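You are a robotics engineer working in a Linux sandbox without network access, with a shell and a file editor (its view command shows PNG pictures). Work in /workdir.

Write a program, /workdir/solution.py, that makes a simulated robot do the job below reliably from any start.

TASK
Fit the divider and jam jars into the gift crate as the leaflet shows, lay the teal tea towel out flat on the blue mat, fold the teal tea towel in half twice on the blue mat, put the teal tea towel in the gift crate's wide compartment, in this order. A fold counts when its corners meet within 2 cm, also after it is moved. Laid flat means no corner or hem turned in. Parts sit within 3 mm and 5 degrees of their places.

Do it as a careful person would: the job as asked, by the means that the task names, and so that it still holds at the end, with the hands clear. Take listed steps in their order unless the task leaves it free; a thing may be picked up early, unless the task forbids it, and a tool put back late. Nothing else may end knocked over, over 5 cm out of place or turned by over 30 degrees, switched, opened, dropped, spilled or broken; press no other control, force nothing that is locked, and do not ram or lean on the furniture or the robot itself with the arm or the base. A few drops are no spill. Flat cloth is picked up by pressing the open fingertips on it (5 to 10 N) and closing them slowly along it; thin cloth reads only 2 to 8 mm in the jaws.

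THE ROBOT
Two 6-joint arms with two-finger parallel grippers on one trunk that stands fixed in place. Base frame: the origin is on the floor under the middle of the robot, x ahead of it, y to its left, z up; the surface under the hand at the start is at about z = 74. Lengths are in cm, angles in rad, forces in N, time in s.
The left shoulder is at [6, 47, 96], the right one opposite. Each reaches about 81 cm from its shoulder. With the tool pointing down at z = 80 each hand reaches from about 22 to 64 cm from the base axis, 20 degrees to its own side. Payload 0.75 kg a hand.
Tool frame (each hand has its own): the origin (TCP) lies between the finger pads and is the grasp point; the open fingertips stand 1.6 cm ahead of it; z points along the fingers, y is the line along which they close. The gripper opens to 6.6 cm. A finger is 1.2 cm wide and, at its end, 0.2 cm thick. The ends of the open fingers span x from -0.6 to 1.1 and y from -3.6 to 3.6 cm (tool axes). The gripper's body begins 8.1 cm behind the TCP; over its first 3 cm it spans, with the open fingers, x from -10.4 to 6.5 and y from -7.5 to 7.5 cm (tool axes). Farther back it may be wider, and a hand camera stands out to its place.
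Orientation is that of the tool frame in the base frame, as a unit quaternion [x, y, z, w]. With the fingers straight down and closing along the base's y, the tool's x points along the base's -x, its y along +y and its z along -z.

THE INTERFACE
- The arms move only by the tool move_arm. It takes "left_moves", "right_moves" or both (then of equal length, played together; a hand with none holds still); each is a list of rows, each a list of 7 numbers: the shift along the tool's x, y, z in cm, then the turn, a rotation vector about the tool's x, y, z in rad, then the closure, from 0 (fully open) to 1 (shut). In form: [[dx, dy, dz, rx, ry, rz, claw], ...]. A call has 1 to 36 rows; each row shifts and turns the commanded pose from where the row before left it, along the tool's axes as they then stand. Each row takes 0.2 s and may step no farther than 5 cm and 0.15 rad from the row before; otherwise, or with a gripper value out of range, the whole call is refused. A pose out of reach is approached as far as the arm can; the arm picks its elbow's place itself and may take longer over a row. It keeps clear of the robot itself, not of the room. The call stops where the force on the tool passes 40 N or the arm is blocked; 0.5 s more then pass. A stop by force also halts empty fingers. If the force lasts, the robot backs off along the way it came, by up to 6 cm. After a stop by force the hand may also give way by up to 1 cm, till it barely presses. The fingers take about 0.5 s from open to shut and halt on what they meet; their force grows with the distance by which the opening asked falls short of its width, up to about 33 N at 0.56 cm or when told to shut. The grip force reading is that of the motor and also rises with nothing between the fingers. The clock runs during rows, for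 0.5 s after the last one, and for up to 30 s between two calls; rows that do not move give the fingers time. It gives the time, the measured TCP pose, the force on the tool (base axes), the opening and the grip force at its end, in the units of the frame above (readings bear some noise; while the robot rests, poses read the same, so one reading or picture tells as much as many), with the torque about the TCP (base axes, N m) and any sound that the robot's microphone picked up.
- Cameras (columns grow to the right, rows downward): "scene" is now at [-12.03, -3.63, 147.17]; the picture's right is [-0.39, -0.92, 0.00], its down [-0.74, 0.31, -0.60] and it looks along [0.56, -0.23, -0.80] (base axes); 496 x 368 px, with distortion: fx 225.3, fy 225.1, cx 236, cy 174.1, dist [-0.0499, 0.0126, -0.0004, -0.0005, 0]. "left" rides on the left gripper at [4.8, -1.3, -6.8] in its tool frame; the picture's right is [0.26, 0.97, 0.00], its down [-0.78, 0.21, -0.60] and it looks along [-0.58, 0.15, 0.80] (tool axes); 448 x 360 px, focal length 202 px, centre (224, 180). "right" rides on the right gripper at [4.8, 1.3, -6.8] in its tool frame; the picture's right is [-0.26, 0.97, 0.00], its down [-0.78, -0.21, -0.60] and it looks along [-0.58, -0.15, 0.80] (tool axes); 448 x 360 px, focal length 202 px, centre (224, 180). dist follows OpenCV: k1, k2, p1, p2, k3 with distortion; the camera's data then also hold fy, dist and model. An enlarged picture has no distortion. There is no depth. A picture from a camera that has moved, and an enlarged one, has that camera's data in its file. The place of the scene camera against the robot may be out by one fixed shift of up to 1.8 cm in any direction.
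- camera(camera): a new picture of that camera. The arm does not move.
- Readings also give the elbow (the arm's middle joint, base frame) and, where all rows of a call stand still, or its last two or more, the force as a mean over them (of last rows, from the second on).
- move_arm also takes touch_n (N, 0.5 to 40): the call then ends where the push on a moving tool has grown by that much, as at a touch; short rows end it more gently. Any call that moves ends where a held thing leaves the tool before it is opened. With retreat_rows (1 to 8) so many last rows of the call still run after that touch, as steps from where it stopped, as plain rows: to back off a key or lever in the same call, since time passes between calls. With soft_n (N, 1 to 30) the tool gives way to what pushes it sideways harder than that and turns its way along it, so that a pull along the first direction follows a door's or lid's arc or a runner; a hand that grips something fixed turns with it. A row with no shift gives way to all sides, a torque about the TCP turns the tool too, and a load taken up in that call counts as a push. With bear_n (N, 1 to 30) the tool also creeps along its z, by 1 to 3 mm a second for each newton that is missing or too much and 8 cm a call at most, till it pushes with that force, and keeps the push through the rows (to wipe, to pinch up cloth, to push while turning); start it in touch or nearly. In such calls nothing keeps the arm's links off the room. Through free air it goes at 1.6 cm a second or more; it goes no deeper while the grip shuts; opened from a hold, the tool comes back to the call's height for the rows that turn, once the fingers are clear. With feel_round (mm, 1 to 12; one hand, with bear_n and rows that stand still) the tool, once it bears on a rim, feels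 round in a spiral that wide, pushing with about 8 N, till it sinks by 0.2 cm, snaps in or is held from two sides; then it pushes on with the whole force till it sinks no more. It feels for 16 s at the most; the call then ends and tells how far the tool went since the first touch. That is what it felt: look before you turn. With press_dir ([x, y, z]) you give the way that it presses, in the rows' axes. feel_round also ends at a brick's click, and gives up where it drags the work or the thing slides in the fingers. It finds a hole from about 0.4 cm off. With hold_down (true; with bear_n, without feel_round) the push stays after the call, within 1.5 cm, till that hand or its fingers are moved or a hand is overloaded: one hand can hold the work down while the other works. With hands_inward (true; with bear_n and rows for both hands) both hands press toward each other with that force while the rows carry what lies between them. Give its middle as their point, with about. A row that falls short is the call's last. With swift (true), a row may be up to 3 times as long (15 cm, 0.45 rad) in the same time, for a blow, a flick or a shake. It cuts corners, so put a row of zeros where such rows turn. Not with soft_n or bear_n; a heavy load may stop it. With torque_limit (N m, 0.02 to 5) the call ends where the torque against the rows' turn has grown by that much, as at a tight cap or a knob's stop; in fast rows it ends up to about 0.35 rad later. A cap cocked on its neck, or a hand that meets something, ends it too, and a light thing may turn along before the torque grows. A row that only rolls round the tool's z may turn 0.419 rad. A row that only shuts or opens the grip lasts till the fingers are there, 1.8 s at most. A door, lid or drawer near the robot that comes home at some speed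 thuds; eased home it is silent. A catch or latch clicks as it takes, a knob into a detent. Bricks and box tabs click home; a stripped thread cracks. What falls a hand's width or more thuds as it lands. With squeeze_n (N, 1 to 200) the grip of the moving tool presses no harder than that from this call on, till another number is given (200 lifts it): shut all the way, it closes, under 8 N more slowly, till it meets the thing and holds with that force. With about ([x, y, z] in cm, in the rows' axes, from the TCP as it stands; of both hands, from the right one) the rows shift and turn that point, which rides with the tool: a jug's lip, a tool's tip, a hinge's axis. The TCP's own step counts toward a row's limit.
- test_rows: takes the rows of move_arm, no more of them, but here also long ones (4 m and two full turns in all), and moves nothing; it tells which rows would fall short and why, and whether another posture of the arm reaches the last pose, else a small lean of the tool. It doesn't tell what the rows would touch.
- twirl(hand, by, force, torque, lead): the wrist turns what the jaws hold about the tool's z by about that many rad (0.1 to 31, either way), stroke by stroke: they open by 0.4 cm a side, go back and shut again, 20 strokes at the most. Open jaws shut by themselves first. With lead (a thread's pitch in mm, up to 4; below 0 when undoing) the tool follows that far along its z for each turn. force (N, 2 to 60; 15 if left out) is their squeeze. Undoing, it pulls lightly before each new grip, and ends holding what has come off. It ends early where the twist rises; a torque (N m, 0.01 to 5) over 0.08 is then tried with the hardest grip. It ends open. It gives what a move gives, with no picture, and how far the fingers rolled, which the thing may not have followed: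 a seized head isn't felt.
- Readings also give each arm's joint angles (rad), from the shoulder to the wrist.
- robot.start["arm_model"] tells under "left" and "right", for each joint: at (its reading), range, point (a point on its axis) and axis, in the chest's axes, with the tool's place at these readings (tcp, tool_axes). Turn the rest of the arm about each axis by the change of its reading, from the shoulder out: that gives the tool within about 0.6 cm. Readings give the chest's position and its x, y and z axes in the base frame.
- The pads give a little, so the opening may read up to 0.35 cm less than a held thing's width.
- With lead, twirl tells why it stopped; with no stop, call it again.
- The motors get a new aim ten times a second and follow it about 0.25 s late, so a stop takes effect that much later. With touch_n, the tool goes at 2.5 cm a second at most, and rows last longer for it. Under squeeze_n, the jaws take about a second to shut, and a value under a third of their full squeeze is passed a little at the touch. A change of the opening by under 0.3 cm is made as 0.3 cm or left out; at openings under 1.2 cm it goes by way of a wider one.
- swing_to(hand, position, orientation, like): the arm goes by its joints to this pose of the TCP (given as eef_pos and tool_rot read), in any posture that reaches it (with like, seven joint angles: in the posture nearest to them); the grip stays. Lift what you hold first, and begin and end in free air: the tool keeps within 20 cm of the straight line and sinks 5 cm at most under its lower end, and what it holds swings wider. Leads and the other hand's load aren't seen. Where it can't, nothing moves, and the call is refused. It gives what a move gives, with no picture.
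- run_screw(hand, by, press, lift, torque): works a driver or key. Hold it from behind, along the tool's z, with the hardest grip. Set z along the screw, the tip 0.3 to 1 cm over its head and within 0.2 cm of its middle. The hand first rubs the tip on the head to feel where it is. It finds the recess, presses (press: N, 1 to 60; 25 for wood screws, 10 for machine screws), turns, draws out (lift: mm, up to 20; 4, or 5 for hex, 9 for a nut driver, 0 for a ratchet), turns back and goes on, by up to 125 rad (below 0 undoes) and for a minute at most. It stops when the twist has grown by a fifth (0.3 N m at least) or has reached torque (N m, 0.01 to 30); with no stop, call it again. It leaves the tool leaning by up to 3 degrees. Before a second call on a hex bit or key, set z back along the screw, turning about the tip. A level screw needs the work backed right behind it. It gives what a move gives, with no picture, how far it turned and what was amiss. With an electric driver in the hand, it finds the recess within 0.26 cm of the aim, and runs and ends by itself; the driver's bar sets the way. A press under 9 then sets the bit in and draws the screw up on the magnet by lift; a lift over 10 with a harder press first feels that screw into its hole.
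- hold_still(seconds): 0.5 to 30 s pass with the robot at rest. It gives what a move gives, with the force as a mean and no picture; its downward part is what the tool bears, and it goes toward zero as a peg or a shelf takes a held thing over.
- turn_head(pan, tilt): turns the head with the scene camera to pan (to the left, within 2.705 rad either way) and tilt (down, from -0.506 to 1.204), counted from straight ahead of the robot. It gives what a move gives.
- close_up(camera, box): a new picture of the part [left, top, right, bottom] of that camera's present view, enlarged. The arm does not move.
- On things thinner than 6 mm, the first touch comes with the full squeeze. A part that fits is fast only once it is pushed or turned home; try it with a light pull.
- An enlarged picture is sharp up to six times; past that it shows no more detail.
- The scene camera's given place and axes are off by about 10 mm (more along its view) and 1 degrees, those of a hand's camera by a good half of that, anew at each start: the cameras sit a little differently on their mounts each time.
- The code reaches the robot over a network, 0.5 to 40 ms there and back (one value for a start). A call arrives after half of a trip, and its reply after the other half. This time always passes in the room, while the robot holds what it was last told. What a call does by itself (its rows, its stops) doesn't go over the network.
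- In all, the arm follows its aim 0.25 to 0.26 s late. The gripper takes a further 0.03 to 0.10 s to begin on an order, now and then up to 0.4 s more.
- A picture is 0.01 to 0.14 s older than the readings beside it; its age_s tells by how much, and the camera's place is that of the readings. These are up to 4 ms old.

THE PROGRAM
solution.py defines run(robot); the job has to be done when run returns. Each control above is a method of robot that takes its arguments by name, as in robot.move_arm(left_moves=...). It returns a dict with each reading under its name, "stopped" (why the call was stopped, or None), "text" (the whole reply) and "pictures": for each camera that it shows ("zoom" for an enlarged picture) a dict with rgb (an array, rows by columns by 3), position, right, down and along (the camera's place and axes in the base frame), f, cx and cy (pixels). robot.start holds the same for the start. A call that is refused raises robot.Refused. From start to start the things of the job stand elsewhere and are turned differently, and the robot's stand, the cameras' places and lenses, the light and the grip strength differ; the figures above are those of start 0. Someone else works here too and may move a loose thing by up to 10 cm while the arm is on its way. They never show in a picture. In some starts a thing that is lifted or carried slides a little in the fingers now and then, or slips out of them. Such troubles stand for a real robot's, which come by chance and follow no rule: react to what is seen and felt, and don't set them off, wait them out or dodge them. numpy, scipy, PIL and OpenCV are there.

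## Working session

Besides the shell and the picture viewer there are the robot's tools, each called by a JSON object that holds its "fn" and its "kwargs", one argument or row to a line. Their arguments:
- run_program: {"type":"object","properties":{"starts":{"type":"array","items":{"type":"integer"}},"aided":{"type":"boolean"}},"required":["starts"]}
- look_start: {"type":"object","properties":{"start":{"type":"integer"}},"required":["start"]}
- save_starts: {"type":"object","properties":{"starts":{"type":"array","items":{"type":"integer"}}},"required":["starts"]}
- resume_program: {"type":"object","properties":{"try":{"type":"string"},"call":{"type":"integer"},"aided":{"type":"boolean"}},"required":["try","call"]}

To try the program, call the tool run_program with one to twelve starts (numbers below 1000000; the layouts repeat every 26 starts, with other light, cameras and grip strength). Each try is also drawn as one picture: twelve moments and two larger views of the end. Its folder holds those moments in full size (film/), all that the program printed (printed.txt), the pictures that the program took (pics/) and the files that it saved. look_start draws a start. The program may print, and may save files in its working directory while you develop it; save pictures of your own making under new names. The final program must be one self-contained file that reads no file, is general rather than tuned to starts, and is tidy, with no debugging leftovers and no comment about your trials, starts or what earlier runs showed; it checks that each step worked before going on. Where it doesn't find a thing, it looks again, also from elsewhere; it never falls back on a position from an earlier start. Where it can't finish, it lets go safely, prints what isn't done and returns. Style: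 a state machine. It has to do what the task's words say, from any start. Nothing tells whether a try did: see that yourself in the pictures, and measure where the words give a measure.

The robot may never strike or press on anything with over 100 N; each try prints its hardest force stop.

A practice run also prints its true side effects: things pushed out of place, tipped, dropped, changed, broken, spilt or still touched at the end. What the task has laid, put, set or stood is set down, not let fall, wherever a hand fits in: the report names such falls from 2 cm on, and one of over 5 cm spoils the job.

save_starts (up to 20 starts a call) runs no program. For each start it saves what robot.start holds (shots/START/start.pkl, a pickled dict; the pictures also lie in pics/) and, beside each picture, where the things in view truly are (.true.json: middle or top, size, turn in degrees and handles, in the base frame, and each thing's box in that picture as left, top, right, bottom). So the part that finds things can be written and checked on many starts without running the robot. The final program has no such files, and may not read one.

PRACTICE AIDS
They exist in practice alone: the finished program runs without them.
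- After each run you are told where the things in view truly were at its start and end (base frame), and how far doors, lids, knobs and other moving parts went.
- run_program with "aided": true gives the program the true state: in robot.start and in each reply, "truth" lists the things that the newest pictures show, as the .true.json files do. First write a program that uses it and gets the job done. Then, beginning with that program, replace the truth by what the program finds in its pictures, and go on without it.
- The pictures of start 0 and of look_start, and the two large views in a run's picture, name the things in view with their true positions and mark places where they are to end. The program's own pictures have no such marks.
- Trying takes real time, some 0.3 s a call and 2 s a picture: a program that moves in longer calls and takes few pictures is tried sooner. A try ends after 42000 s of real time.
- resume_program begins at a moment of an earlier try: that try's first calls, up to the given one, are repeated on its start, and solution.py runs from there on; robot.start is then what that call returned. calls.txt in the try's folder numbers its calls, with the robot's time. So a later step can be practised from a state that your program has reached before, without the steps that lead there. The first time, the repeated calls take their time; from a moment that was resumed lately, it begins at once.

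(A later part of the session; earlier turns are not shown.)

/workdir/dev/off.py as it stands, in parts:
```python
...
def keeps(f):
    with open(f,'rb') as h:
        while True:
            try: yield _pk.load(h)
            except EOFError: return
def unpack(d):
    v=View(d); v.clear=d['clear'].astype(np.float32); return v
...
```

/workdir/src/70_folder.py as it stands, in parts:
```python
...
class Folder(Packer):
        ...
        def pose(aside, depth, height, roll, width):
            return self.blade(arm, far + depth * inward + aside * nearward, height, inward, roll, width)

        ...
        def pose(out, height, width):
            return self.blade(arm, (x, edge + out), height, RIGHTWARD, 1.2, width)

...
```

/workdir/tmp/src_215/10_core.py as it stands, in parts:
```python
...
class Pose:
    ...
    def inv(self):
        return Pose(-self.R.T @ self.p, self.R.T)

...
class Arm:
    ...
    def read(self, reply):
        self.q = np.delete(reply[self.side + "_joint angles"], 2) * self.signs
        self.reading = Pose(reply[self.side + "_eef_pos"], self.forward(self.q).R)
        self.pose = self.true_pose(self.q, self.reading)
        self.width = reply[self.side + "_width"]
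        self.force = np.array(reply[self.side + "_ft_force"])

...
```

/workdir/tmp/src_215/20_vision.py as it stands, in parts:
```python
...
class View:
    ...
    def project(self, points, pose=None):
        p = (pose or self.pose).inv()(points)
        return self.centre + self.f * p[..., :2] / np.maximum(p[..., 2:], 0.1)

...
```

```bash
cd /workdir && cat src/00* 2>/dev/null; cat src/20_vision.py src/40_crate_vision.py; cat tmp/sil.py
```

```text
# ---------------------------------------------------------------- pictures

class View:
    """A picture without distortion and the pose of the camera that took it (axes: right, down, along)."""

    def __init__(self, picture, pose=None):
        self.rgb = picture["rgb"].astype(np.float32)
        self.f, self.centre = picture["f"], np.array([picture["cx"], picture["cy"]], float)
        axes = np.array([picture["right"], picture["down"], picture["along"]], float).T
        self.given = Pose(picture["position"], Rotation.from_matrix(axes).as_matrix())
        self.pose = pose or self.given
        self.clear = np.ones(self.rgb.shape[:2], np.float32)

    def project(self, points, pose=None):
        p = (pose or self.pose).inv()(points)
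        return self.centre + self.f * p[..., :2] / np.maximum(p[..., 2:], 0.1)

    def rays(self, pixels):
        """Directions in the camera's own axes."""
        p = (np.asarray(pixels, float) - self.centre) / self.f
        return np.concatenate([p, np.ones_like(p[..., :1])], axis=-1)

    def onto(self, pixels, z=TABLE_Z, pose=None):
        """Where these pixels lie on the level plane at height z."""
        pose = pose or self.pose
        d = self.rays(pixels) @ pose.R.T
        return pose.p[:2] + d[..., :2] * (z - pose.p[2]) / np.minimum(d[..., 2:], -0.02)

    def sample(self, image, pixels):
        pixels = np.asarray(pixels, np.float32)
        flat = pixels.reshape(-1, pixels.shape[-2] if pixels.ndim > 2 else 1, 2)
        values = cv2.remap(image, flat[..., 0], flat[..., 1], cv2.INTER_LINEAR)
        return values.reshape(pixels.shape[:-1] + image.shape[2:])

    def hide(self, points):
        """Marks as hidden what the convex body with these corners covers."""
        depth = self.pose.inv()(points)[:, 2] - 0.5
        cuts = [a + (b - a) * da / (da - db) for a, da in zip(points, depth) for b, db in zip(points, depth) if da > 0 > db]
        if depth.max() > 0:
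            corners = self.project(np.array([*points[depth > 0], *cuts]))
            cv2.fillConvexPoly(self.clear, cv2.convexHull(corners.astype(np.int32)), 0)

    def sees(self, pixels):
        return self.sample(self.clear, pixels) > 0.99


def plan_points(centre, half, pitch):
    """The points of a raster that covers centre ± half; its first axis runs along x."""
    axes = [c + np.arange(-h, h + pitch / 2, pitch) for c, h in zip(centre, half)]
    return np.stack(np.meshgrid(*axes, indexing="ij"), axis=-1)


def disc(radius):
    return cv2.getStructuringElement(cv2.MORPH_ELLIPSE, (2 * int(radius) + 1,) * 2)


def opened(mask, radius):
    return cv2.morphologyEx(mask.astype(np.uint8), cv2.MORPH_OPEN, disc(radius)) > 0


def closed(mask, radius):
    return cv2.morphologyEx(mask.astype(np.uint8), cv2.MORPH_CLOSE, disc(radius)) > 0


# ---------------------------------------------------------------- the mat, whose grid calibrates cameras and arms

MAT_HALF = np.array([21.0, 26.0])
GRID = 2.0


def is_blue(rgb):
    r, g, b = np.moveaxis(cv2.GaussianBlur(rgb, (0, 0), 1.5), -1, 0)
    return (b - g > 0.13 * b) & (b > 60) & (g > 0.98 * r)


def is_pale(rgb):
    return (np.ptp(rgb, axis=-1) < 0.25 * rgb.max(axis=-1)) & (rgb[..., 1] > 90)


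def find_mat(view):
    """The mat's middle: the place where its outline holds the most blue and the least bare table."""
    pitch = 0.5
    points = plan_points((45.0, 0.0), MAT_HALF + 25, pitch)
    top = view.sample(view.rgb, view.project(at(points, TABLE_Z)))
    blue = is_blue(top)
    votes = blue.astype(np.float32) - opened(is_pale(top) & ~blue, 1.5 / pitch)
    score = cv2.boxFilter(votes, -1, tuple((2 * MAT_HALF[::-1] / pitch + 1).astype(int)),
                          borderType=cv2.BORDER_CONSTANT)
    return points[np.unravel_index(score.argmax(), score.shape)] if score.max() > 0.15 else None


def mat_cell(views, mat):
    """The shift by whole grid cells that puts the mat's outline where these views show it."""
    normals = np.repeat([[1, 0], [-1, 0], [0, 1], [0, -1]], 50, axis=0)
    outline = mat + MAT_HALF * (normals + np.abs(normals[:, ::-1]) * np.tile(np.linspace(-1, 1, 50), 4)[:, None])
    shifts = plan_points((0, 0), (4 * GRID,) * 2, GRID).reshape(-1, 2)
    score = np.zeros(len(shifts))
    for view in views:
        blue, pale = (mask.astype(np.float32) for mask in (is_blue(view.rgb), is_pale(view.rgb)))
        inner, outer = (view.project(at(outline + shifts[:, None] + d * normals, TABLE_Z)) for d in (-0.8, 0.8))
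        score += np.sum(view.sample(blue, inner) * view.sample(pale, outer) - view.sample(blue, outer), axis=1)
    return shifts[score.argmax()]


def grid_points(view, mat):
    """Pixels on the mat's lines, the axis (0 or 1) that each one fixes, and a pixel's size along that axis."""
    blue = ndimage.binary_erosion(closed(is_blue(view.rgb), 3), iterations=3)
    grey = view.rgb[..., 0] + view.rgb[..., 1]
    xx, xy, yy = (ndimage.gaussian_filter(grey, 1.1, order=o) for o in ((0, 2), (1, 1), (2, 0)))
    ridge = np.maximum(np.hypot((xx - yy) / 2, xy) - (xx + yy) / 2, 0) * blue
    line = blue & (ridge > np.percentile(ridge[blue], 85)) if blue.any() else blue
    angle = np.arctan2(*(cv2.GaussianBlur(t * ridge, (0, 0), 1.5)[line] for t in (-2 * xy, yy - xx))) / 2
    pixels, normal = np.argwhere(line)[:, ::-1].astype(float), along(angle).T
    points = view.onto(pixels)
    way = np.abs(unit(view.onto(pixels + across(normal.T).T) - points))
    axis = way.argmin(axis=1)
    size = np.abs(view.onto(pixels + normal) - points)[np.arange(len(axis)), axis]
    keep = (way.max(axis=1) > 0.92) & (size < 0.33) & np.all(np.abs(points - mat) < MAT_HALF + 1, axis=1)
    return pixels[keep][::2], axis[keep][::2], size[keep][::2]


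def fit_grid(view, mat):
    """The camera's pose from the mat's lines, taken in the grid cell nearest to view.pose; None if they don't show."""
    pixels, axis, size = grid_points(view, mat)
    if len(pixels) < 300:
        return None

    def off_line(pose, use):
        value = view.onto(pixels[use], pose=pose)[np.arange(use.sum()), axis[use]] - (mat + MAT_HALF)[axis[use]]
        return (value + GRID / 2) % GRID - GRID / 2

    points = view.onto(pixels)
    radius = max((np.linalg.norm(points - seed, axis=1) for seed in points[::20]), key=lambda r: (r < 4).sum())
    phase = [np.angle(np.exp(2j * np.pi / GRID * off_line(view.pose, (radius < 4) & (axis == k))).sum())
             for k in (0, 1)]
    start, x = view.pose.shifted(at(phase, 0) * -GRID / (2 * np.pi)), np.zeros(6)
    for reach in (4, 6, 9, 13, 19, 28, 70):
        use = radius < reach
        fit = least_squares(lambda x: np.r_[off_line(start.nudged(x), use) / np.hypot(size[use], 0.03),
                                            x[:3] / 0.02, x[3:] / 0.5], x, loss="cauchy", f_scale=1.5, max_nfev=12)
        x = fit.x
    if np.mean(np.abs(fit.fun) < 1.2) < 0.7:
        return None
    pose = start.nudged(x)
    return pose.shifted(at(GRID * np.round((view.pose.p - pose.p) / GRID), 0))


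def fit_arm(arm, given_mount, shots):
    """Sets the arm's joint offsets, base shift and camera mount from (joints, reading, camera pose) of some views."""
    spread = np.repeat([0.006, 0.04, 2.0, 0.008, 0.5], 3)

    def misfit(x):
        arm.offsets, arm.base, arm.mount = x[:6], x[6:9], given_mount.nudged(x[9:])
        errors = [seen.offset_from(arm.true_pose(q, reading) @ arm.mount) for q, reading, seen in shots]
        return np.r_[(np.array(errors) / np.repeat([0.002, 0.05], 3)).ravel(), x / spread]

    spread[0], spread[8] = 0.025, 0.15
    return np.median(np.abs(misfit(least_squares(misfit, np.zeros(15), loss="soft_l1", x_scale=spread).x)))


# ---------------------------------------------------------------- edge models

class Edges:
    """Points on a thing's edges, each with its tangent, the way to its inner side and the colour that side gains."""

    def __init__(self, parts, channels=lambda rgb: rgb):
        self.points, self.tangents, self.normals, self.colours = (np.concatenate(c) for c in zip(*parts))
        self.channels = channels

    @staticmethod
    def line(a, b, normal, colour, count=45):
        return (np.linspace(a, b, count), *(np.tile(v, (count, 1)) for v in (unit(np.subtract(b, a)), normal, colour)))

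    @staticmethod
    def arc(centre, radius, outward, colour, angles=np.arange(0, 2 * np.pi, np.pi / 12)):
        spokes = at(along(angles).T, 0)
        return centre + radius * spokes, np.cross(UP, spokes), outward * spokes, np.tile(colour, (len(angles), 1))

    def best_of(self, view, poses, gap):
        """The one of these poses at which the colours `gap` cm to either side of the edges differ the most."""
        image = self.channels(cv2.GaussianBlur(view.rgb, (0, 0), 1.0))
        inner, outer = (view.project(np.array([pose(self.points + d * self.normals) for pose in poses]))
                        for d in (gap, -gap))
        gain = np.sum((view.sample(image, inner) - view.sample(image, outer)) * self.colours, axis=-1)
        return poses[np.sum(np.tanh(gain / 50) * view.sees(inner) * view.sees(outer), axis=1).argmax()]

    def match(self, view, pose, reach):
        """For the points in view: the strongest edge within `reach` pixels, the way across it, and its strength."""
        pixels = view.project(pose(self.points))
        tangent, normal = (view.project(pose(self.points + 0.05 * v)) - pixels for v in (self.tangents, self.normals))
        way = across(unit(tangent).T).T
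        way *= np.sign(np.sum(way * normal, axis=1))[:, None]
        steps = np.arange(-reach - 1, reach + 1.01, 0.5)
        track = pixels[:, None] + steps[:, None] * way[:, None]
        profile = view.sample(self.channels(cv2.GaussianBlur(view.rgb, (0, 0), 0.7)), track)
        gain = np.einsum("nsc,nc->ns", profile[:, 2:] - profile[:, :-2], self.colours)
        best = np.clip((gain * np.exp(-0.5 * (steps[1:-1] / reach) ** 2)).argmax(axis=1), 1, len(steps) - 4)
        before, peak, after = (gain[np.arange(len(best)), best + k] for k in (-1, 0, 1))
        shift = steps[best + 1] + 0.25 * np.clip((after - before) / (2 * peak - before - after + 1e-9), -2, 2)
        seen = view.sees(track).all(axis=1) & (view.pose.inv()(pose(self.points))[:, 2] > 2)
        return self.points[seen], (pixels + shift[:, None] * way)[seen], way[seen], peak[seen]

    def fit(self, view, pose_of, spread, reaches):
        """The pose pose_of(x), x within about `spread` of zero, that fits best, and the share of the edges found."""
        x = np.zeros(len(spread))
        for reach in reaches:
            points, pixels, way, strength = self.match(view, pose_of(x), reach)
            weight = (strength > 8) * reach / np.sqrt(10 + len(points) / 10)

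            def errors(x):
                return np.sum((view.project(pose_of(x)(points)) - pixels) * way, axis=1)

            def misfit(x):
                e = errors(x) * 3 / reach
                return np.r_[2 * weight * np.sign(e) * np.sqrt(np.log1p(e * e)), x / spread]

            x = least_squares(misfit, x, x_scale=spread, max_nfev=10).x
        return pose_of(x), np.sum((weight > 0) & (np.abs(errors(x)) < 1)) / max(len(points), 0.1 * len(self.points))


def level_pose(xy, yaw):
    return Pose(at(xy, TABLE_Z), rot_z(yaw))


def hue_of(rgb):
    """Hue (rad), saturation and value."""
    hue, saturation, value = np.moveaxis(cv2.cvtColor(rgb, cv2.COLOR_RGB2HSV), -1, 0)
    return np.radians(hue), saturation, value


def has_colour(rgb, hue, spread, saturation):
    h, s, v = hue_of(rgb)
    return (np.abs(wrap(h - np.radians(hue))) < np.radians(spread)) & (s > saturation) & (v > 50)


# ---------------------------------------------------------------- the crate, in its own frame: x leads from rack to wide compartment

CRATE_HALF = np.array([14.75, 14.2])
CRATE_WALL, CRATE_FLOOR, CRATE_RIM = 0.7, 0.6, 4.2
RACK_TOP, RACK_EDGE = 2.6, -8.3
POCKET_RADIUS = 2.4
POCKETS = np.array([[-11.15, 5.3 * k] for k in range(-2, 3)])
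SLOT_X, POST_TOP = -7.6, 3.8
WIDE_X, WIDE_HALF = 3.55, np.array([10.55, 13.5])
DIVIDER = np.array([1.2, 26.8, 4.8])
LID_RADIUS, JAR_HEIGHT = 2.06, 6.8
LID_TOP, DIVIDER_TOP = CRATE_FLOOR + JAR_HEIGHT, CRATE_FLOOR + DIVIDER[2]
WOOD = (40, 19, 0.22)
DARK_WOOD = (14, 9, 0.4)
LID_COLOURS = {"red": lambda r, g, b: r - np.maximum(g, b) - 2 * np.abs(g - b),
               "yellow": lambda r, g, b: g - b - 1.5 * np.abs(r - g),
               "green": lambda r, g, b: g - np.maximum(r, b),
               "purple": lambda r, g, b: 2 * np.minimum(b - r, r - g),
               "pink": lambda r, g, b: 1.5 * (np.minimum(r, b) - g) - 4 * np.maximum(b - np.minimum(r + 5, 1.55 * g), 0)}


def likeness(rgb, colour):
    return np.maximum(LID_COLOURS[colour](*np.moveaxis(rgb, -1, 0)), -20)


def crate_edges():
    parts = [Edges.line([RACK_EDGE, -12, RACK_TOP], [RACK_EDGE, 12, RACK_TOP], [-1, 0, 0], (1, 1, 0))]
    parts += [Edges.arc(at(pocket, RACK_TOP), POCKET_RADIUS, 1, (1, 1, 0)) for pocket in POCKETS]
    for out in np.array([[1, 0], [0, 1], [-1, 0], [0, -1]]):
        for inset, side, colour in ((0, -1, (1, 1, -1)), (CRATE_WALL, 1, (1, 1, 0))):
            middle, half = out * (CRATE_HALF - inset), across(out) * (CRATE_HALF - 1.2)
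            parts.append(Edges.line(at(middle - half, CRATE_RIM), at(middle + half, CRATE_RIM), at(side * out, 0), colour))
    return Edges(parts)


CRATE_EDGES = crate_edges()


def guess_crate(view):
    """Rough poses that the crate may have, from the patch of wood that it makes; a filled rack can be missing from it."""
    pitch = 0.5
    points = plan_points((48.0, -10.0), (32, 70), pitch)
    top = view.sample(view.rgb, view.project(at(points, TABLE_Z + CRATE_RIM / 2)))
    wood = closed(opened(has_colour(top, *WOOD), 1), 2)
    labels, count = ndimage.label(opened(ndimage.binary_fill_holes(wood), 1.2 / pitch))
    for k in range(count):
        middle, size, angle = cv2.minAreaRect(points[labels == k + 1].astype(np.float32))
        if 21 < min(size) and 25 < max(size) < 40:
            return [level_pose(middle, np.radians(angle + 90 * quarter)) @ Pose([x, 0, 0])
                    for quarter in range(4) for x in (0, -3.2)]
    return []


def fit_crate(view, guesses, reach, least):
    """The crate's pose within `reach` cm of a guess; None if less than the share `least` of its edges shows."""
    poses = [level_pose(xy, guess.yaw + a) for guess in guesses for a in np.linspace(-0.025, 0.025, 5) * reach ** 2
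             for xy in plan_points(guess.p[:2], (reach, reach), reach / 4).reshape(-1, 2)]
    crate = CRATE_EDGES.best_of(view, poses, 0.1 + reach / 8)

    def pose_of(x):
        return view.pose.nudged(x[3:]) @ view.pose.inv() @ crate.nudged(np.r_[0, 0, x[2], x[:2], 0])

    pose, share = CRATE_EDGES.fit(view, pose_of, np.array([0.3, 0.3, 0.02] + [0.003] * 3 + [0.12] * 3), (4, 3, 2, 2))
    fit_crate.share = share  # DBG
    return pose if share > least else None


def cylinder(radius, low, high):
    ring = radius * along(np.arange(12) * np.pi / 6).T
    return np.r_[at(ring, low), at(ring, high)]


JAR_BODY = cylinder(2.45, -JAR_HEIGHT, 0.1)
DIVIDER_BODY = np.array([[x, y, z] for x in (-0.7, 0.7) for y in (-13.4, 13.4) for z in (-DIVIDER[2], 0.1)])


def shows_lid(view, colour, lid):
    face = view.sample(view.rgb, view.project(lid(at(plan_points((0, 0), (1.2, 1.2), 0.3), 0))))
    return likeness(face, colour).mean() > 15


def fit_lid(view, colour, lid, shifts, spread):
    """The pose of the lid's top face, within `spread` of the given one under one of the shifts; None if it is not there."""
    away = heading(-lid.inv()(view.pose.p))
    edges = Edges([Edges.arc(np.zeros(3), LID_RADIUS, -1, (1,), away + np.linspace(-1.6, 1.6, 40))],
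                  lambda rgb: likeness(rgb, colour)[..., None])
    lid = edges.best_of(view, [lid @ Pose(shift) for shift in shifts], 0.15)
    pose, share = edges.fit(view, lambda x: lid @ Pose(x), np.array(spread), (4, 2, 2))
    fit_lid.share = share  # DBG
    return pose if share > 0.65 and shows_lid(view, colour, pose) else None


def standing_lid(view, colour, lid, reach, spread_z):
    return fit_lid(view, colour, lid, at(plan_points((0, 0), (reach, reach), 0.12).reshape(-1, 2), 0), (0.3, 0.3, spread_z))


def spot_filter(image, radius):
    return cv2.GaussianBlur(image, (0, 0), 0.55 * radius) - cv2.GaussianBlur(image, (0, 0), 1.2 * radius)


def find_lids(view, crate):
    """The lid of each jar that stands upright in or near the crate."""
    pitch = 0.25
    points = plan_points(crate.p[:2], (28, 28), pitch)
    top = view.sample(view.rgb, view.project(at(points, TABLE_Z + LID_TOP)))
    lids, free = {}, np.ones(points.shape[:2])
    for colour in LID_COLOURS:
        score = spot_filter(likeness(top, colour), LID_RADIUS / pitch) * free
        xy = points[np.unravel_index(score.argmax(), score.shape)]
        lid = standing_lid(view, colour, Pose(at(xy, TABLE_Z + LID_TOP), crate.R), 1.5, 0.03)
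        if lid:
            lids[colour] = lid
            free *= np.linalg.norm(points - lid.p[:2], axis=-1) > 2.5
    return lids


def shows_divider(view, pose):
    pixels = view.project(pose(np.linspace([0, -12.5, 0], [0, 12.5, 0], 50)))
    face = view.sample(cv2.GaussianBlur(view.rgb, (0, 0), 1.0), pixels[:, None])
    hue, saturation, _ = hue_of(face)
    seen = view.sees(pixels)
    shows_divider.dbg = np.degrees(wrap(hue[seen, 0])), saturation[seen, 0]  # DBG
    return np.sum(seen & (np.abs(wrap(hue[:, 0] - 0.2)) < 0.25) & (saturation[:, 0] > 0.12)) > max(0.7 * seen.sum(), 10)


def find_divider(view, crate, height=DIVIDER_TOP):
    """The divider where it stands on its edge in or near the crate, with its top at this height."""
    points = plan_points(crate.p[:2], (28, 28), 0.25)
    top = view.sample(view.rgb, view.project(at(points, TABLE_Z + height)))
    labels, count = ndimage.label(opened(has_colour(top, *DARK_WOOD), 1))
    if not count:
        return None
    patch = points[labels == np.argmax(np.bincount(labels.ravel())[1:]) + 1]
    middle, yaw = patch.mean(axis=0), heading(np.linalg.eigh(np.cov(patch.T))[1][:, 0])
    yaw = crate.yaw + wrap(2 * (yaw - crate.yaw)) / 2
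    middle = middle + unit((crate.p - view.pose.p)[:2])
    poses = [level_pose(middle, yaw + a) @ Pose([x, y, height]) for x in np.arange(-2.4, 2.5, 0.2)
             for y in np.arange(-3, 3.1, 0.5) for a in np.linspace(-0.2, 0.2, 17)]
    eye, parts = poses[len(poses) // 2].inv()(view.pose.p), []
    for side in (-1, 1):
        x, y = side * DIVIDER[:2] / 2
        face_shows = side * (eye[0] - x) > 0
        parts += [Edges.line([x, -0.98 * y, 0], [x, 0.98 * y, 0], [-side, 0, 0], (0.6, 0.6, 0.6) if face_shows else (1, -2, 1)),
                  Edges.line([-0.3, y, 0], [0.3, y, 0], [0, -side, 0], (1, -2, 1), 4)]
    edges = Edges(parts)
    pose, share = edges.fit(view, edges.best_of(view, poses, 0.2).nudged, np.array([1e-3, 1e-3, 0.02, 0.3, 0.5, 0.03]),
                            (4, 3, 2, 2))
    find_divider.share = share  # DBG
    return pose if share > 0.4 and shows_divider(view, pose) else None


def locate_divider(views, crate):
    """The divider on the floor, on the rack or on the slots' posts, wherever two views agree best on its place."""

    def discord(pair):
        if not all(pair):
            return 1.2
        x, y, _ = np.abs(pair[0].inv()(pair[1].p))
        _, off_middle, height = np.abs(crate.inv()(pair[0].p))
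        return x + 0.1 * min(y, 2) + 0.3 * min(off_middle, 2) + 0.07 * (height - DIVIDER_TOP)

    pairs = [[find_divider(view, crate, foot + DIVIDER[2]) for view in views] for foot in (CRATE_FLOOR, RACK_TOP, POST_TOP)]
    dbg('divider at', [[d and np.r_[crate.inv()(d.p), wrap(d.yaw - crate.yaw)] for d in pair] for pair in pairs])  # DBG
    first, second = min(pairs, key=discord)
    return first or second


def between_walls(divider):
    """The divider's pose in the crate, bounded along its length by the little play that the side walls leave it."""
    x, y, z = divider.p
    play = max(0, WIDE_HALF[1] - 0.07 - np.abs(divider.R[1, :2]) @ DIVIDER[:2] / 2)
    return Pose([x, np.clip(y, -play, play), z], divider.R) if abs(x) < CRATE_HALF[0] and abs(y) < 3 else divider


def read_leaflet(view):
    """The lids' colours in the order of POCKETS, from a drawing of the filled rack; None if there is none in view."""
    images = [likeness(view.rgb, colour) for colour in LID_COLOURS]
    score = np.max([spot_filter(image, 4) for image in images], axis=0)
    peaks = np.argwhere(score == ndimage.maximum_filter(score, 7))
    spots = peaks[np.argsort(-score[tuple(peaks.T)])[:120], ::-1].astype(float)
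    wood, best, plan = has_colour(view.rgb, *WOOD).astype(np.float32), 5.0, None
    for first, last in itertools.combinations(spots, 2):
        step = (last - first) / 4
        gaps = np.linalg.norm(np.linspace(first, last, 5)[:, None] - spots, axis=-1)
        if not 6 < np.linalg.norm(step) < 30 or gaps.min(axis=1).max() > 0.25 * np.linalg.norm(step):
            continue
        row = spots[gaps.argmin(axis=1)]
        votes = np.array([view.sample(image, row) for image in images]).T
        places, order = linear_sum_assignment(-votes)
        left, right = (view.sample(wood, row[1:4] + side * 2.5 * across(step)).mean() for side in (1, -1))
        if votes[places, order].min() > best and abs(left - right) > 0.6:
            best, plan = votes[places, order].min(), [list(LID_COLOURS)[k] for k in order[::1 if left > right else -1]]
    return plan
class Silhouettes:
    """What several views show of a plainly coloured, convex thing; `shows` rates each pixel from 0 to 1."""

    def __init__(self, views, shows):
        self.views = views
        self.images = [((2 * shows(view.rgb) - 1) * view.clear).astype(np.float32) for view in views]

    def middle(self, points):
        """The one of these points that lies deepest within all of them."""
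        depths = [view.sample(cv2.GaussianBlur(image + 1, (0, 0), 6), view.project(points)) for view, image in zip(self.views, self.images)]
        return points[np.unravel_index(np.prod(depths, axis=0).argmax(), points.shape[:-1])]

    def overlap(self, corners):
        total = 0.0
        for view, image in zip(self.views, self.images):
            mask = np.zeros(image.shape, np.uint8)
            cv2.fillConvexPoly(mask, cv2.convexHull((16 * view.project(corners)).astype(np.int32)), 1, shift=4)
            total += cv2.mean(image, mask)[0] * cv2.countNonZero(mask) * (view.pose.inv()(corners)[:, 2].mean() / view.f) ** 2
        return total / len(self.views)

    def fit(self, body, poses, spread):
        """The body's pose, near one of these, that covers them best, and the area by which it does."""
        def refined(pose):
            fit = minimize(lambda x: -self.overlap(pose.nudged(x)(body)), np.zeros(6), method="Nelder-Mead",
                           options=dict(initial_simplex=np.r_[np.zeros((1, 6)), np.diag(spread)], maxfev=200))
            return pose.nudged(fit.x), -fit.fun

        best = sorted(poses, key=lambda pose: -self.overlap(pose(body)))[:5]
        return max(map(refined, best), key=lambda fit: fit[1])

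LH=1.2; TH=(20,60)
def locate_lid(views,colour,crate):
    shapes=Silhouettes(views,lambda rgb:np.clip((likeness(rgb,colour)-TH[0])/(TH[1]-TH[0]),0,1))
    m=shapes.middle(np.array([at(plan_points(crate.p[:2],(28,28),.5),TABLE_Z+z) for z in np.arange(2,13,.5)]))
    poses=[Pose(m,rot_z(h)@rot_y(t)) for t in (0.1,.45,.8,1.15,1.5) for h in np.arange(0,2*np.pi,.35/np.sin(t))]
    return shapes.fit(cylinder(2.15,-LH/2,LH/2),poses,[.25,.25,0,.5,.5,.5])
```

```bash
cd /workdir && cat dev/d1.py; cat tmp/a.py; cat dev/mk.sh dev/off.py; cat dev/res.py; cat dev/tw.py; ls runs | tail -30
```

```text
NAMES=dict(red='strawberry',yellow='quince',green='gooseberry',pink='rhubarb',purple='blackberry')
def record(g,tag,name):
    g.held=None; g.park(g.right,opening=6.6); g.robot.hold_still(seconds=2)
    v=g.survey(g.crate.p[:2],(23,23),(TABLE_Z,TABLE_Z+LID_TOP)); T=g.robot.truth; t=g.robot.thing(name); h=g.look_over(g.right,g.crate.p[:2])
    dbg('DROP',g.robot.n,tag,t and (g.crate.inv()(t['centre']).round(1),t['tilt']),keep=(v,g.crate,h,T)); snap(g,'%d'%g.robot.n,'check_crate'); return t
def run(robot):
    g=Job(_Log(robot)); g.until='place_jars'; g.work(); del g.until; arm=g.right; rng=np.random.default_rng(int(abs(g.crate.p[0]*1000)))
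    for colour in g.loose_jars():
        place,lid=g.place_of(colour),g.lids[colour]
        grasp=g.grasp_for([pose.raised(h) for pose in (lid,place) for h in (0,JAR_LIFT)],np.linspace(-0.6,0.6,5))
        lid=standing_lid(g.approach(g.crate@lid@grasp,5.8),colour,g.crate@lid,0.9,0.05)
        if lid is None: continue
        try:
            g.take(lid,grasp,JAR_WIDTH); del g.lids[colour]; g.lift(LID_TOP+JAR_LIFT)
        except Retry: continue
        goal=g.crate@place.raised(JAR_LIFT)@g.held.inv(); path=arm.line(arm.pose,goal,arm.steps(arm.pose,goal,2.5))+[goal]; x=rng.uniform(-10.5,-1)
        g.send({arm:arm.rows(arm.commands(path),[1.0 if g.crate.inv()(p.p)[0]>x else .1 for p in path])})
        record(g,'%s x%.1f'%(colour,x),NAMES[colour])
exec(open('/workdir/dev/off.py').read()); from scipy.optimize import minimize; import time,sys
exec(open('/workdir/tmp/sil.py').read()); [exec(a) for a in sys.argv[1:]]
NAMES=dict(red='strawberry',yellow='quince',green='gooseberry',pink='rhubarb',purple='blackberry'); I=[]
for d in sorted(glob.glob('/workdir/runs/226_*')):
    for tag,k in keeps(d+'/keep.pkl'):
        if 'DROP' not in tag: continue
        col=tag.split()[2]; t=[t for t in k[3] if NAMES[col] in t['name']][0]; V=[unpack(k[0]),unpack(k[2])]; t0=time.time()
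        P,s=locate_lid(V,col,Pose(*k[1])); e=min(dist(P([0,0,z]),t['centre']) for z in (-2.8,2.8))
        print('%s t%d/%d e%.1f s%.1f'%(col[:3],t['tilt'],np.degrees(np.arccos(abs(P.R[2,2]))),e,s),end=' | ')
        row=[]
        for v in V:
            u=v.project(P.p); r=v.f*5/v.pose.inv()(P.p)[2]; M=np.array([[60/r,0,60-u[0]*60/r],[0,60/r,60-u[1]*60/r]])
            im=cv2.warpAffine(v.rgb,M,(120,120)); L=np.clip(likeness(im,col)*2.5,0,255)[...,None].repeat(3,2).astype(np.uint8); im=im.astype(np.uint8)
            cv2.polylines(L,[cv2.convexHull((v.project(P(cylinder(2.15,-LH/2,LH/2)))@M[:,:2].T+M[:,2]).astype(np.int32))],True,(255,0,0)); row+=[im,L]
        I.append(np.hstack(row))
print(time.time()-t0)
cv2.imwrite('/workdir/tmp/m.png',np.vstack([np.hstack(I[i:i+3]) for i in range(0,24,3)])[...,::-1])
#!/bin/bash
# mk.sh eN [extra files]
cd /workdir; e=$1; shift; cat src/[0-9]*.py dev/logwrap.py "$@" dev/$e.py > solution.py
"""offline: exec this, then g=load(run,tag)"""
import os,glob
os.makedirs('/workdir/tmp/off',exist_ok=True); os.chdir('/workdir/tmp/off')
exec(''.join(open(f).read() for f in sorted(glob.glob('/workdir/src/[0-9]*.py'))+['/workdir/dev/logwrap.py','/workdir/dev/tw.py']))
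def load(run,tag):
    s,extra=_pk.load(open(f'/workdir/runs/{run}/snap_{tag}.pkl','rb')); g=_live(s); g.__class__=Job; g.arms=(g.left,g.right); return g
def keeps(f):
    with open(f,'rb') as h:
        while True:
            try: yield _pk.load(h)
            except EOFError: return
def unpack(d):
    v=View(d); v.clear=d['clear'].astype(np.float32); return v
def cloths(run):
    """the cloth of each survey_towel of a run"""
    for tag,k in keeps(f'/workdir/runs/{run}/keep.pkl'):
        if tag.strip()=='view':
            lo,hi=k[2]; yield find_cloth(unpack(k[0]),k[1],(lo+hi)/2,(hi-lo)/2)
def run(robot):
    A=open('/workdir/tmp/run').readline().split()[2:]
    g,g.first_state=last(robot,Job); g.visits=dict.fromkeys(STATES,0)
    g.smoothings=0; d={'untuck':2,'smooth':2,'spread':2,'first_fold':3,'second_fold':4,'put_away':5,'slide_back':5}
    if g.first_state in d: g.done,g.first_state=d[g.first_state],'check_towel'
    elif not hasattr(g,'done'): g.done=0
    g.once='once' in A; g.halt='halt' in A; [exec(a,globals(),dict(g=g)) for a in A if '=' in a]; g.work()
def truth_towel(g):
    t=g.robot.thing('towel'); return t and np.array(t['own_corners'])
def dbg_towel(g,tag,pic=True):
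    if not g.robot.start.get('truth'): return
    if pic: g.survey(*(((45,0),(25,35)) if g.right.tip[1]>-30 or g.right.width>1 else (g.crate.p[:2],(20,20))),(TABLE_Z,TABLE_Z+25*(tag in('hang',))))
    t=g.robot.thing('towel')
    if t: dbg('T',g.robot.n,tag,'w',g.left.width,g.right.width,'top',t['top_z'],'open',t['lies_open'],*(['box',t['corners']] if t['lies_open']<.33 else []),t['own_corners'],'gaps',gaps(t['own_corners']))
def gaps(c):
    return [g for g in (round(dist(c[i],c[j]),1) for i,j in((0,1),(2,3),(0,3),(1,2),(0,2),(1,3))) if g<15]
def dbg_cloth(g):
    C=g.cloth; P,size=C.rectangle()
    dbg('  rect',P.p[:2],round(P.yaw,2),size,'flaw %.2f'%C.flaw(P,size),keep=(C.top.astype(np.uint8),C.points[0,0],C.outline,truth_towel(g)))
def see2(g,tag):
    g.survey_towel(); dbg_towel(g,tag,False); snap(g,'see%d'%g.robot.n); dbg_cloth(g)
def boot(robot,cls):
    r=_Log(robot); g=cls(r); g.park(opening=6.6); g.aim_head(-0.05)
    for a in g.arms: g.calibrate(a); g.park(a)
    g.recentre(); g.survey_crate(); return g
def see(g,tag):
    C=g.survey_towel(); dbg_towel(g,tag,False); snap(g,'see%d'%g.robot.n); oc=truth_towel(g)
    P,size=C.rectangle(); Q,_=C.rectangle(TOWEL)
    dbg('  rect',P.p[:2],round(P.yaw,2),size,'flaw %.2f %.2f'%(C.flaw(P,size),C.flaw(Q,TOWEL)),keep=(C.top.astype(np.uint8),C.points[0,0],C.outline,oc)); dbg('  view',keep=(_last[0],g.mat,C.points[[0,-1],[0,-1]],oc))
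    name=lambda c:'' if oc is None else '%d/%.1f'%(np.argmin(np.linalg.norm(oc[:,:2]-c.p,axis=1)),np.linalg.norm(oc[:,:2]-c.p,axis=1).min())
    pairs=g.corner_pairs()
    dbg('  pairs',[('%.2f'%s,name(a),name(b)) for s,a,b in pairs[:3]])
    return pairs
def dbg_hand(g,arm,tag=''):
    if not g.robot.start.get('truth'): return
    v=g.survey(arm.tip[:2],(8,8),(TABLE_Z,arm.tip[2]+2)).rgb.astype(np.uint8)
    h=g.robot.close_up(camera=arm.side,box=[104,50,344,242])['pictures']['zoom']['rgb']
    dbg('  hand',tag,keep=(cv2.resize(v,(330,245)),cv2.resize(h,(305,245))))
def _plain(o):
    if isinstance(o,np.ndarray) or o is None or isinstance(o,(str,int,float,bool,np.generic)): return o
    if isinstance(o,(list,tuple)): return type(o)(map(_plain,o))
    if isinstance(o,dict): return {k:_plain(v) for k,v in o.items() if k!='pictures'}
    return ('@obj',type(o).__name__,{k:('@arm',v.side) if k=='arm' else _plain(v) for k,v in o.__dict__.items() if k not in('robot','arms')})
def _live(o,g=None):
    if isinstance(o,tuple) and o and isinstance(o[0],str) and o[0]=='@arm': return getattr(g,o[1])
    if isinstance(o,tuple) and o and isinstance(o[0],str) and o[0]=='@obj':
        c=globals()[o[1]]; x=c.__new__(c); x.__dict__.update({k:_live(v,g) for k,v in o[2].items()}); return x
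    if isinstance(o,(list,tuple)): return type(o)(_live(v,g) for v in o)
    if isinstance(o,dict): return {k:_live(v,g) for k,v in o.items()}
    return o
def snap(g,tag,*extra):
    c,g.cloth=g.cloth,None; _pk.dump((_plain(g),_plain(extra)),open(f'snap_{tag}.pkl','wb')); g.cloth=c; dbg('SNAP',tag,'call',g.robot.n)
def restore(robot,run,tag,cls):
    s,extra=_pk.load(open(f'/workdir/runs/{run}/snap_{tag}.pkl','rb')); g=_live(s); g.__class__=cls; g.robot=_Log(robot); g.arms=(g.left,g.right)
    [a.__dict__.setdefault('adrift',False) for a in g.arms]; g.robot.start=dict(g.robot.start,truth=g.robot.start.get('truth') or [1]); return (g,*_live(extra,g))
def variant():
    p='/workdir/tmp/variant'; n=int(open(p).read()); open(p,'w').write(str(n+1)); dbg('VARIANT',n); return n

_last=[None]; _sv=Rig.survey
def _survey(s,*a,**k):
    v=_sv(s,*a,**k); _last[0]=v; return v
Rig.survey=_survey

def dbg_crate(g):
    v=g.survey(g.crate.p[:2],(18,18),(TABLE_Z,TABLE_Z+7)); dbg_towel(g,'stowed',False)
    R=g.right; c=g.crate([WIDE_X,0,0]); g.go(R,R.reach(at(c[:2]-[8,0],TABLE_Z+22),0,(-.3,0)),opening=6.6); h=g.look(R)
    dbg('  hand','crate',keep=(cv2.resize(v.rgb.astype(np.uint8),(330,245)),cv2.resize(h.rgb.astype(np.uint8),(305,245)))); dbg('  crateviews',keep=(v,h,g.crate))
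    t=g.robot.thing('towel')
    if t: dbg('T local',g.crate.inv()(np.array(t['own_corners']+t['corners'])).round(1).tolist())
def last(robot,cls):
    q=open('/workdir/tmp/run').read().split('\n'); run,tag=q[0].split()[:2]
    if len(q)>1 and q[1].strip(): open('/workdir/tmp/run','w').write('\n'.join(q[1:]))
    dbg('FROM',run,tag); return restore(robot,run,tag,cls)
def dbg_state(g,state):
    dbg('STATE',state,g.robot.n); snap(g,'%d'%g.robot.n,state)
_st=Folder.survey_towel
def _survey_towel(g,*a,**k):
    C=_st(g,*a,**k); dbg_towel(g,'see',False); dbg_cloth(g); dbg('  edges',*[np.round(e,1) for e in C.edges()]); dbg('  view',keep=(_last[0],g.mat,C.points[[0,-1],[0,-1]],truth_towel(g))); return C
Folder.survey_towel=_survey_towel
212_start21
213_start14
214_start2
215_start26
215_start27
215_start29
215_start31
215_start32
215_start34
215_start35
215_start36
215_start37
215_start38
215_start41
215_start48
216_start38
217_start38
218_start38
219_start38
220_start15
221_start15
222_start15
223_start38
224_start38
225_start15
226_start15
226_start32
226_start38
226_start41
226_start5
```

```bash
cd /workdir && sed -n 1,130p src/70_folder.py; cat dev/u5.py
```

```text
# ---------------------------------------------------------------- handling the towel

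HAND_BODY = np.array([[x, side * y, z] for side in (-1, -0.5, 0, 0.5, 1) for x, y, z in (
    (-10.4, 4, -8.1), (-7, 4, -8.1), (-3, 7.5, -8.1), (3, 7.5, -8.1), (6.5, 2.5, -8.1), (5.5, 2.5, -6.0))])
EMPTY = 0.07
LEAFLET_FRONT = 65.0
EASY_REACH, FAR_REACH = 54.5, 63.0
LANDING = ((-1.5, 4.5), (0.5, 2.6), (0.4, 1.6), (0, 0.5))
STROKE_ROLL = 0.02
INSET, OVERHANG, WIPE_LAG = 6.0, 2.4, 1.0
RIGHTWARD = np.array([0.0, -1.0])
SCOOP = ((1.3, 0.2, 0.25, 6), (3, 2, 0.6, 6), (3.2, 0.4, 0.7, 5.5), (3, 0.3, 0.8, 4.5))


def lean_of(pose):
    return float(np.arccos(np.clip(-pose.R[2, 2], -1, 1)))


def lowest_edge(pose):
    """Where along the tool's x the fingertips bear on the mat."""
    return float(np.interp(pose.R[2, 0], [-0.06, 0.06], [1.1, -0.6]))


def routes_of(stops):
    """Turns a series of {arm: pose} into {arm: poses}."""
    stops = list(stops)
    return {arm: [stop[arm] for stop in stops] for arm in stops[0]}


class CornerGrip:
    """A way to pinch a corner. The outer fingertip starts at `start` from its tip and sweeps along `inward`, which
    is a mix of the corner's two edges."""

    def __init__(self, arm, corner, mix, side):
        self.arm, self.tip, self.inward = arm, corner.p, unit(mix @ corner.sides)
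        self.start, self.bite = (1.7 - 0.7 * np.array(mix)) @ corner.sides, 4.0 if all(mix) else 4.5
        self.yaw = heading(self.inward) + side * np.pi / 2
        self.cost = None

    def spot(self, tip, spin):
        return tip + rot_z(spin)[:2, :2] @ (self.start + self.bite * self.inward)


class Folder(Packer):
    """Spreads and folds the towel. Heights are those of the fingertips over the mat."""

    def __init__(self, robot):
        super().__init__(robot)
        self.cloth = self.fetched = None

    # -- looking

    def survey_towel(self):
        self.park()
        centre, half = np.array([47.0, -5.0]), np.array([30.0, 60.0])
        self.cloth = self.search(lambda view: find_cloth(view, self.mat, centre, half), centre, half)
        if self.cloth is None:
            raise Retry("the towel is not in view")
        self.sight_cloth(*self.cloth.surroundings())
        return self.cloth

    def sight_cloth(self, centre, half):
        cloth = find_cloth(self.survey(centre, half), self.mat, centre, half)
        if cloth is None:
            raise Retry("the towel is not where it was")
        self.cloth = cloth

    def teal_on_mat(self, points):
        """Which points of a raster on the mat show teal."""
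        low, high = points.min(axis=(0, 1)), points.max(axis=(0, 1))
        return teal_at(self.survey((low + high) / 2, np.maximum((high - low) / 2, 12)), at(points, CLOTH_Z))

    def table_edge(self, x):
        """The y at which the table ends to the left of the mat: there the picture falls off to the darker floor."""
        centre, half = (x, self.mat[1] + MAT_HALF[1] + 20), (8, 14)
        view, points = self.survey(centre, half), plan_points(centre, half, 0.1)
        red = np.median(view.sample(view.rgb[..., 0], view.project(at(points, TABLE_Z))), axis=0)
        return points[0, ndimage.gaussian_filter1d(red, 2, order=1).argmin(), 1]

    def check_unmoved(self):
        outside = ndimage.distance_transform_edt(~self.cloth.mask & ~self.cloth.teal) * Cloth.PITCH > 0.8
        strayed = np.sum(opened(self.teal_on_mat(self.cloth.points), 2) & outside) * Cloth.PITCH ** 2
        dbg('  strayed %.1f' % strayed)  # DBG
        if strayed > 8:
            raise Retry("the towel is not where it was")

    # -- poses

    def is_clear(self, pose):
        """Whether the gripper's body stays off the trunk, the crate with its jars, and the leaflet behind the mat."""
        body = pose(HAND_BODY)
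        x, y, height = (self.crate.inv()(body)).T
        crate_top = np.select([np.abs(x - POCKETS[0, 0]) < LID_RADIUS + 1, np.abs(x - SLOT_X) < 2],
                              [LID_TOP, DIVIDER_TOP], CRATE_RIM)
        return not np.any((body[:, 0] < TRUNK_FRONT + 1) & (body[:, 2] < TRUNK_TOP + 0.8)
                          | (body[:, 0] > LEAFLET_FRONT + 0.4 * height) & (body[:, 1] < 21)
                          | (np.abs(x) < CRATE_HALF[0] + 1) & (np.abs(y) < CRATE_HALF[1] + 1) & (height < crate_top + 0.8))

    def tool(self, arm, xy, height, yaw, lean=(0.0, 0.0), level=False):
        """The pose that has the fingertips at this place, pitched about the closing line if something is in its way."""
        for pitch in sorted(np.linspace(-0.25, 0.25, 11), key=abs):
            pose = arm.reach(at(xy, CLOTH_Z + height), yaw, lean + pitch * along(yaw), level, 0.08 if height < 1 else 0.03)
            if pose and self.is_clear(pose):
                return pose.raised(-lowest_edge(pose) * pose.R[2, 0])
        raise Retry("the towel is out of reach")

    def blade(self, arm, xy, height, inward, roll, width):
        """The pose, rolled back from `inward`, that has the lower fingertip at this place."""
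        tip = at(xy, CLOTH_Z + height) + at(inward * np.cos(roll), np.sin(roll)) * width / 2
        yaw = heading(across(inward) * np.sign(across(inward)[0]))
        for lean in np.arange(0, 0.5, 0.02):
            R = turn(np.cross(at(inward, 0), UP) * roll) @ pointing_down(yaw, lean * along(yaw))
            pose = Pose(tip - FINGERTIP * R[:, 2], R)
            if arm.margin(pose) > 0.04 and arm.inverse(pose)[2] > 0.9 and self.is_clear(pose):
                return pose.raised(-lowest_edge(pose) * R[2, 0])
        raise Retry("the towel is out of reach")

    def held_corner(self, grip, tip, height, spin):
        """The tool's pose with the pinched corner's tip over `tip`, turned by `spin` from how it lay."""
        return self.tool(grip.arm, grip.spot(tip, spin), height, grip.yaw + spin, level=height < 3)

    def corner_grips(self, arm, corner, stops, mixes):
        """The grips that can pinch the corner and take it through the stops (tip, height, spin), the best first."""
        stops, options = [(corner.p, 0, 0), *stops], []
        for (rank, mix), side in itertools.product(enumerate(mixes), (-1, 1)):
            grip = CornerGrip(arm, corner, mix, side)
            try:
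                first = self.held_corner(grip, *stops[0])
def rel(g,tag):
    C=g.survey_towel(); dbg('REL',tag,truth_towel(g)[1],[(e[0],round(e[2],1)) for e in C.dog_ears()])
def peek(g,arm,p,inw):
    ims=[]
    for xy,z,yaw,lean in ((p+[0,0],3,0,(0,0)),(p+[1,4],1.5,-np.pi/2,(0,-.9))):
        g.go(arm,arm.reach(at(xy,TABLE_Z+z+4*abs(lean[1])),yaw,np.array(lean)),opening=6.6); v=g.look(arm); u=v.project(at(p,TABLE_Z))
        ims.append(g.robot.close_up(camera=arm.side,box=[int(a) for a in (*np.maximum(u-(75,60),0),*np.minimum(u+(75,60),(447,359)))])['pictures']['zoom']['rgb'])
    dbg('  hand','peek',keep=(cv2.resize(ims[0],(330,245)),cv2.resize(ims[1],(305,245))))
def run(robot):
    A=open('/workdir/tmp/run').readline().split()[2:]
    g,_=last(robot,Job); g.note(robot.start); rel(g,'before')
    for a in A:
        if not g.cloth.dog_ears(): break
        p,inw,_=g.cloth.dog_ears()[0]; arm=g.left if inw[1]<0 else g.right
        kind,*v=eval(a)
        if kind=='l': peek(g,arm,p,inw); continue
        if kind=='w':
            s,sh=p+v[0],np.array(v[1]); g.stroke([{arm:g.tool(arm,s+t*sh,0,heading(s-arm.shoulder[:2]),level=True)} for t in np.linspace(0,1,v[3])],[1.5]*v[3],v[2])
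        rel(g,a)
```

```bash
cd /workdir && cat > tmp/b.py <<'E'
exec(open('/workdir/dev/off.py').read())
NAMES=dict(red='strawberry',yellow='quince',green='gooseberry',pink='rhubarb',purple='blackberry'); I=[]
for d in sorted(glob.glob('/workdir/runs/226_*')):
    for tag,k in keeps(d+'/keep.pkl'):
        if 'DROP' not in tag: continue
        col=tag.split()[2]; t=[t for t in k[3] if NAMES[col] in t['name']][0]; V=[unpack(k[0]),unpack(k[2])]
        if t['tilt']<15: continue
        row=[]
        for v in V:
            u=v.project(np.array(t['centre'])); r=v.f*7/v.pose.inv()(t['centre'])[2]; M=np.array([[90/r,0,90-u[0]*90/r],[0,90/r,90-u[1]*90/r]])
            row.append(cv2.warpAffine(v.rgb,M,(180,180)).astype(np.uint8))
        I.append(np.hstack(row))
print(t,len(I))
I+=[0*I[0]]*3
cv2.imwrite('/workdir/tmp/m.png',np.vstack([np.hstack(I[i:i+3]) for i in range(0,12,3)])[...,::-1])
E
python3 tmp/b.py
```

```text
{'name': 'gooseberry jam jar', 'centre': [42.3, -46.7, 78.4], 'size': [4.6, 4.6, 6.8], 'yaw': -119.0, 'tilt': 49, 'foot_top_z': [74.4, 82.5]} 17
```

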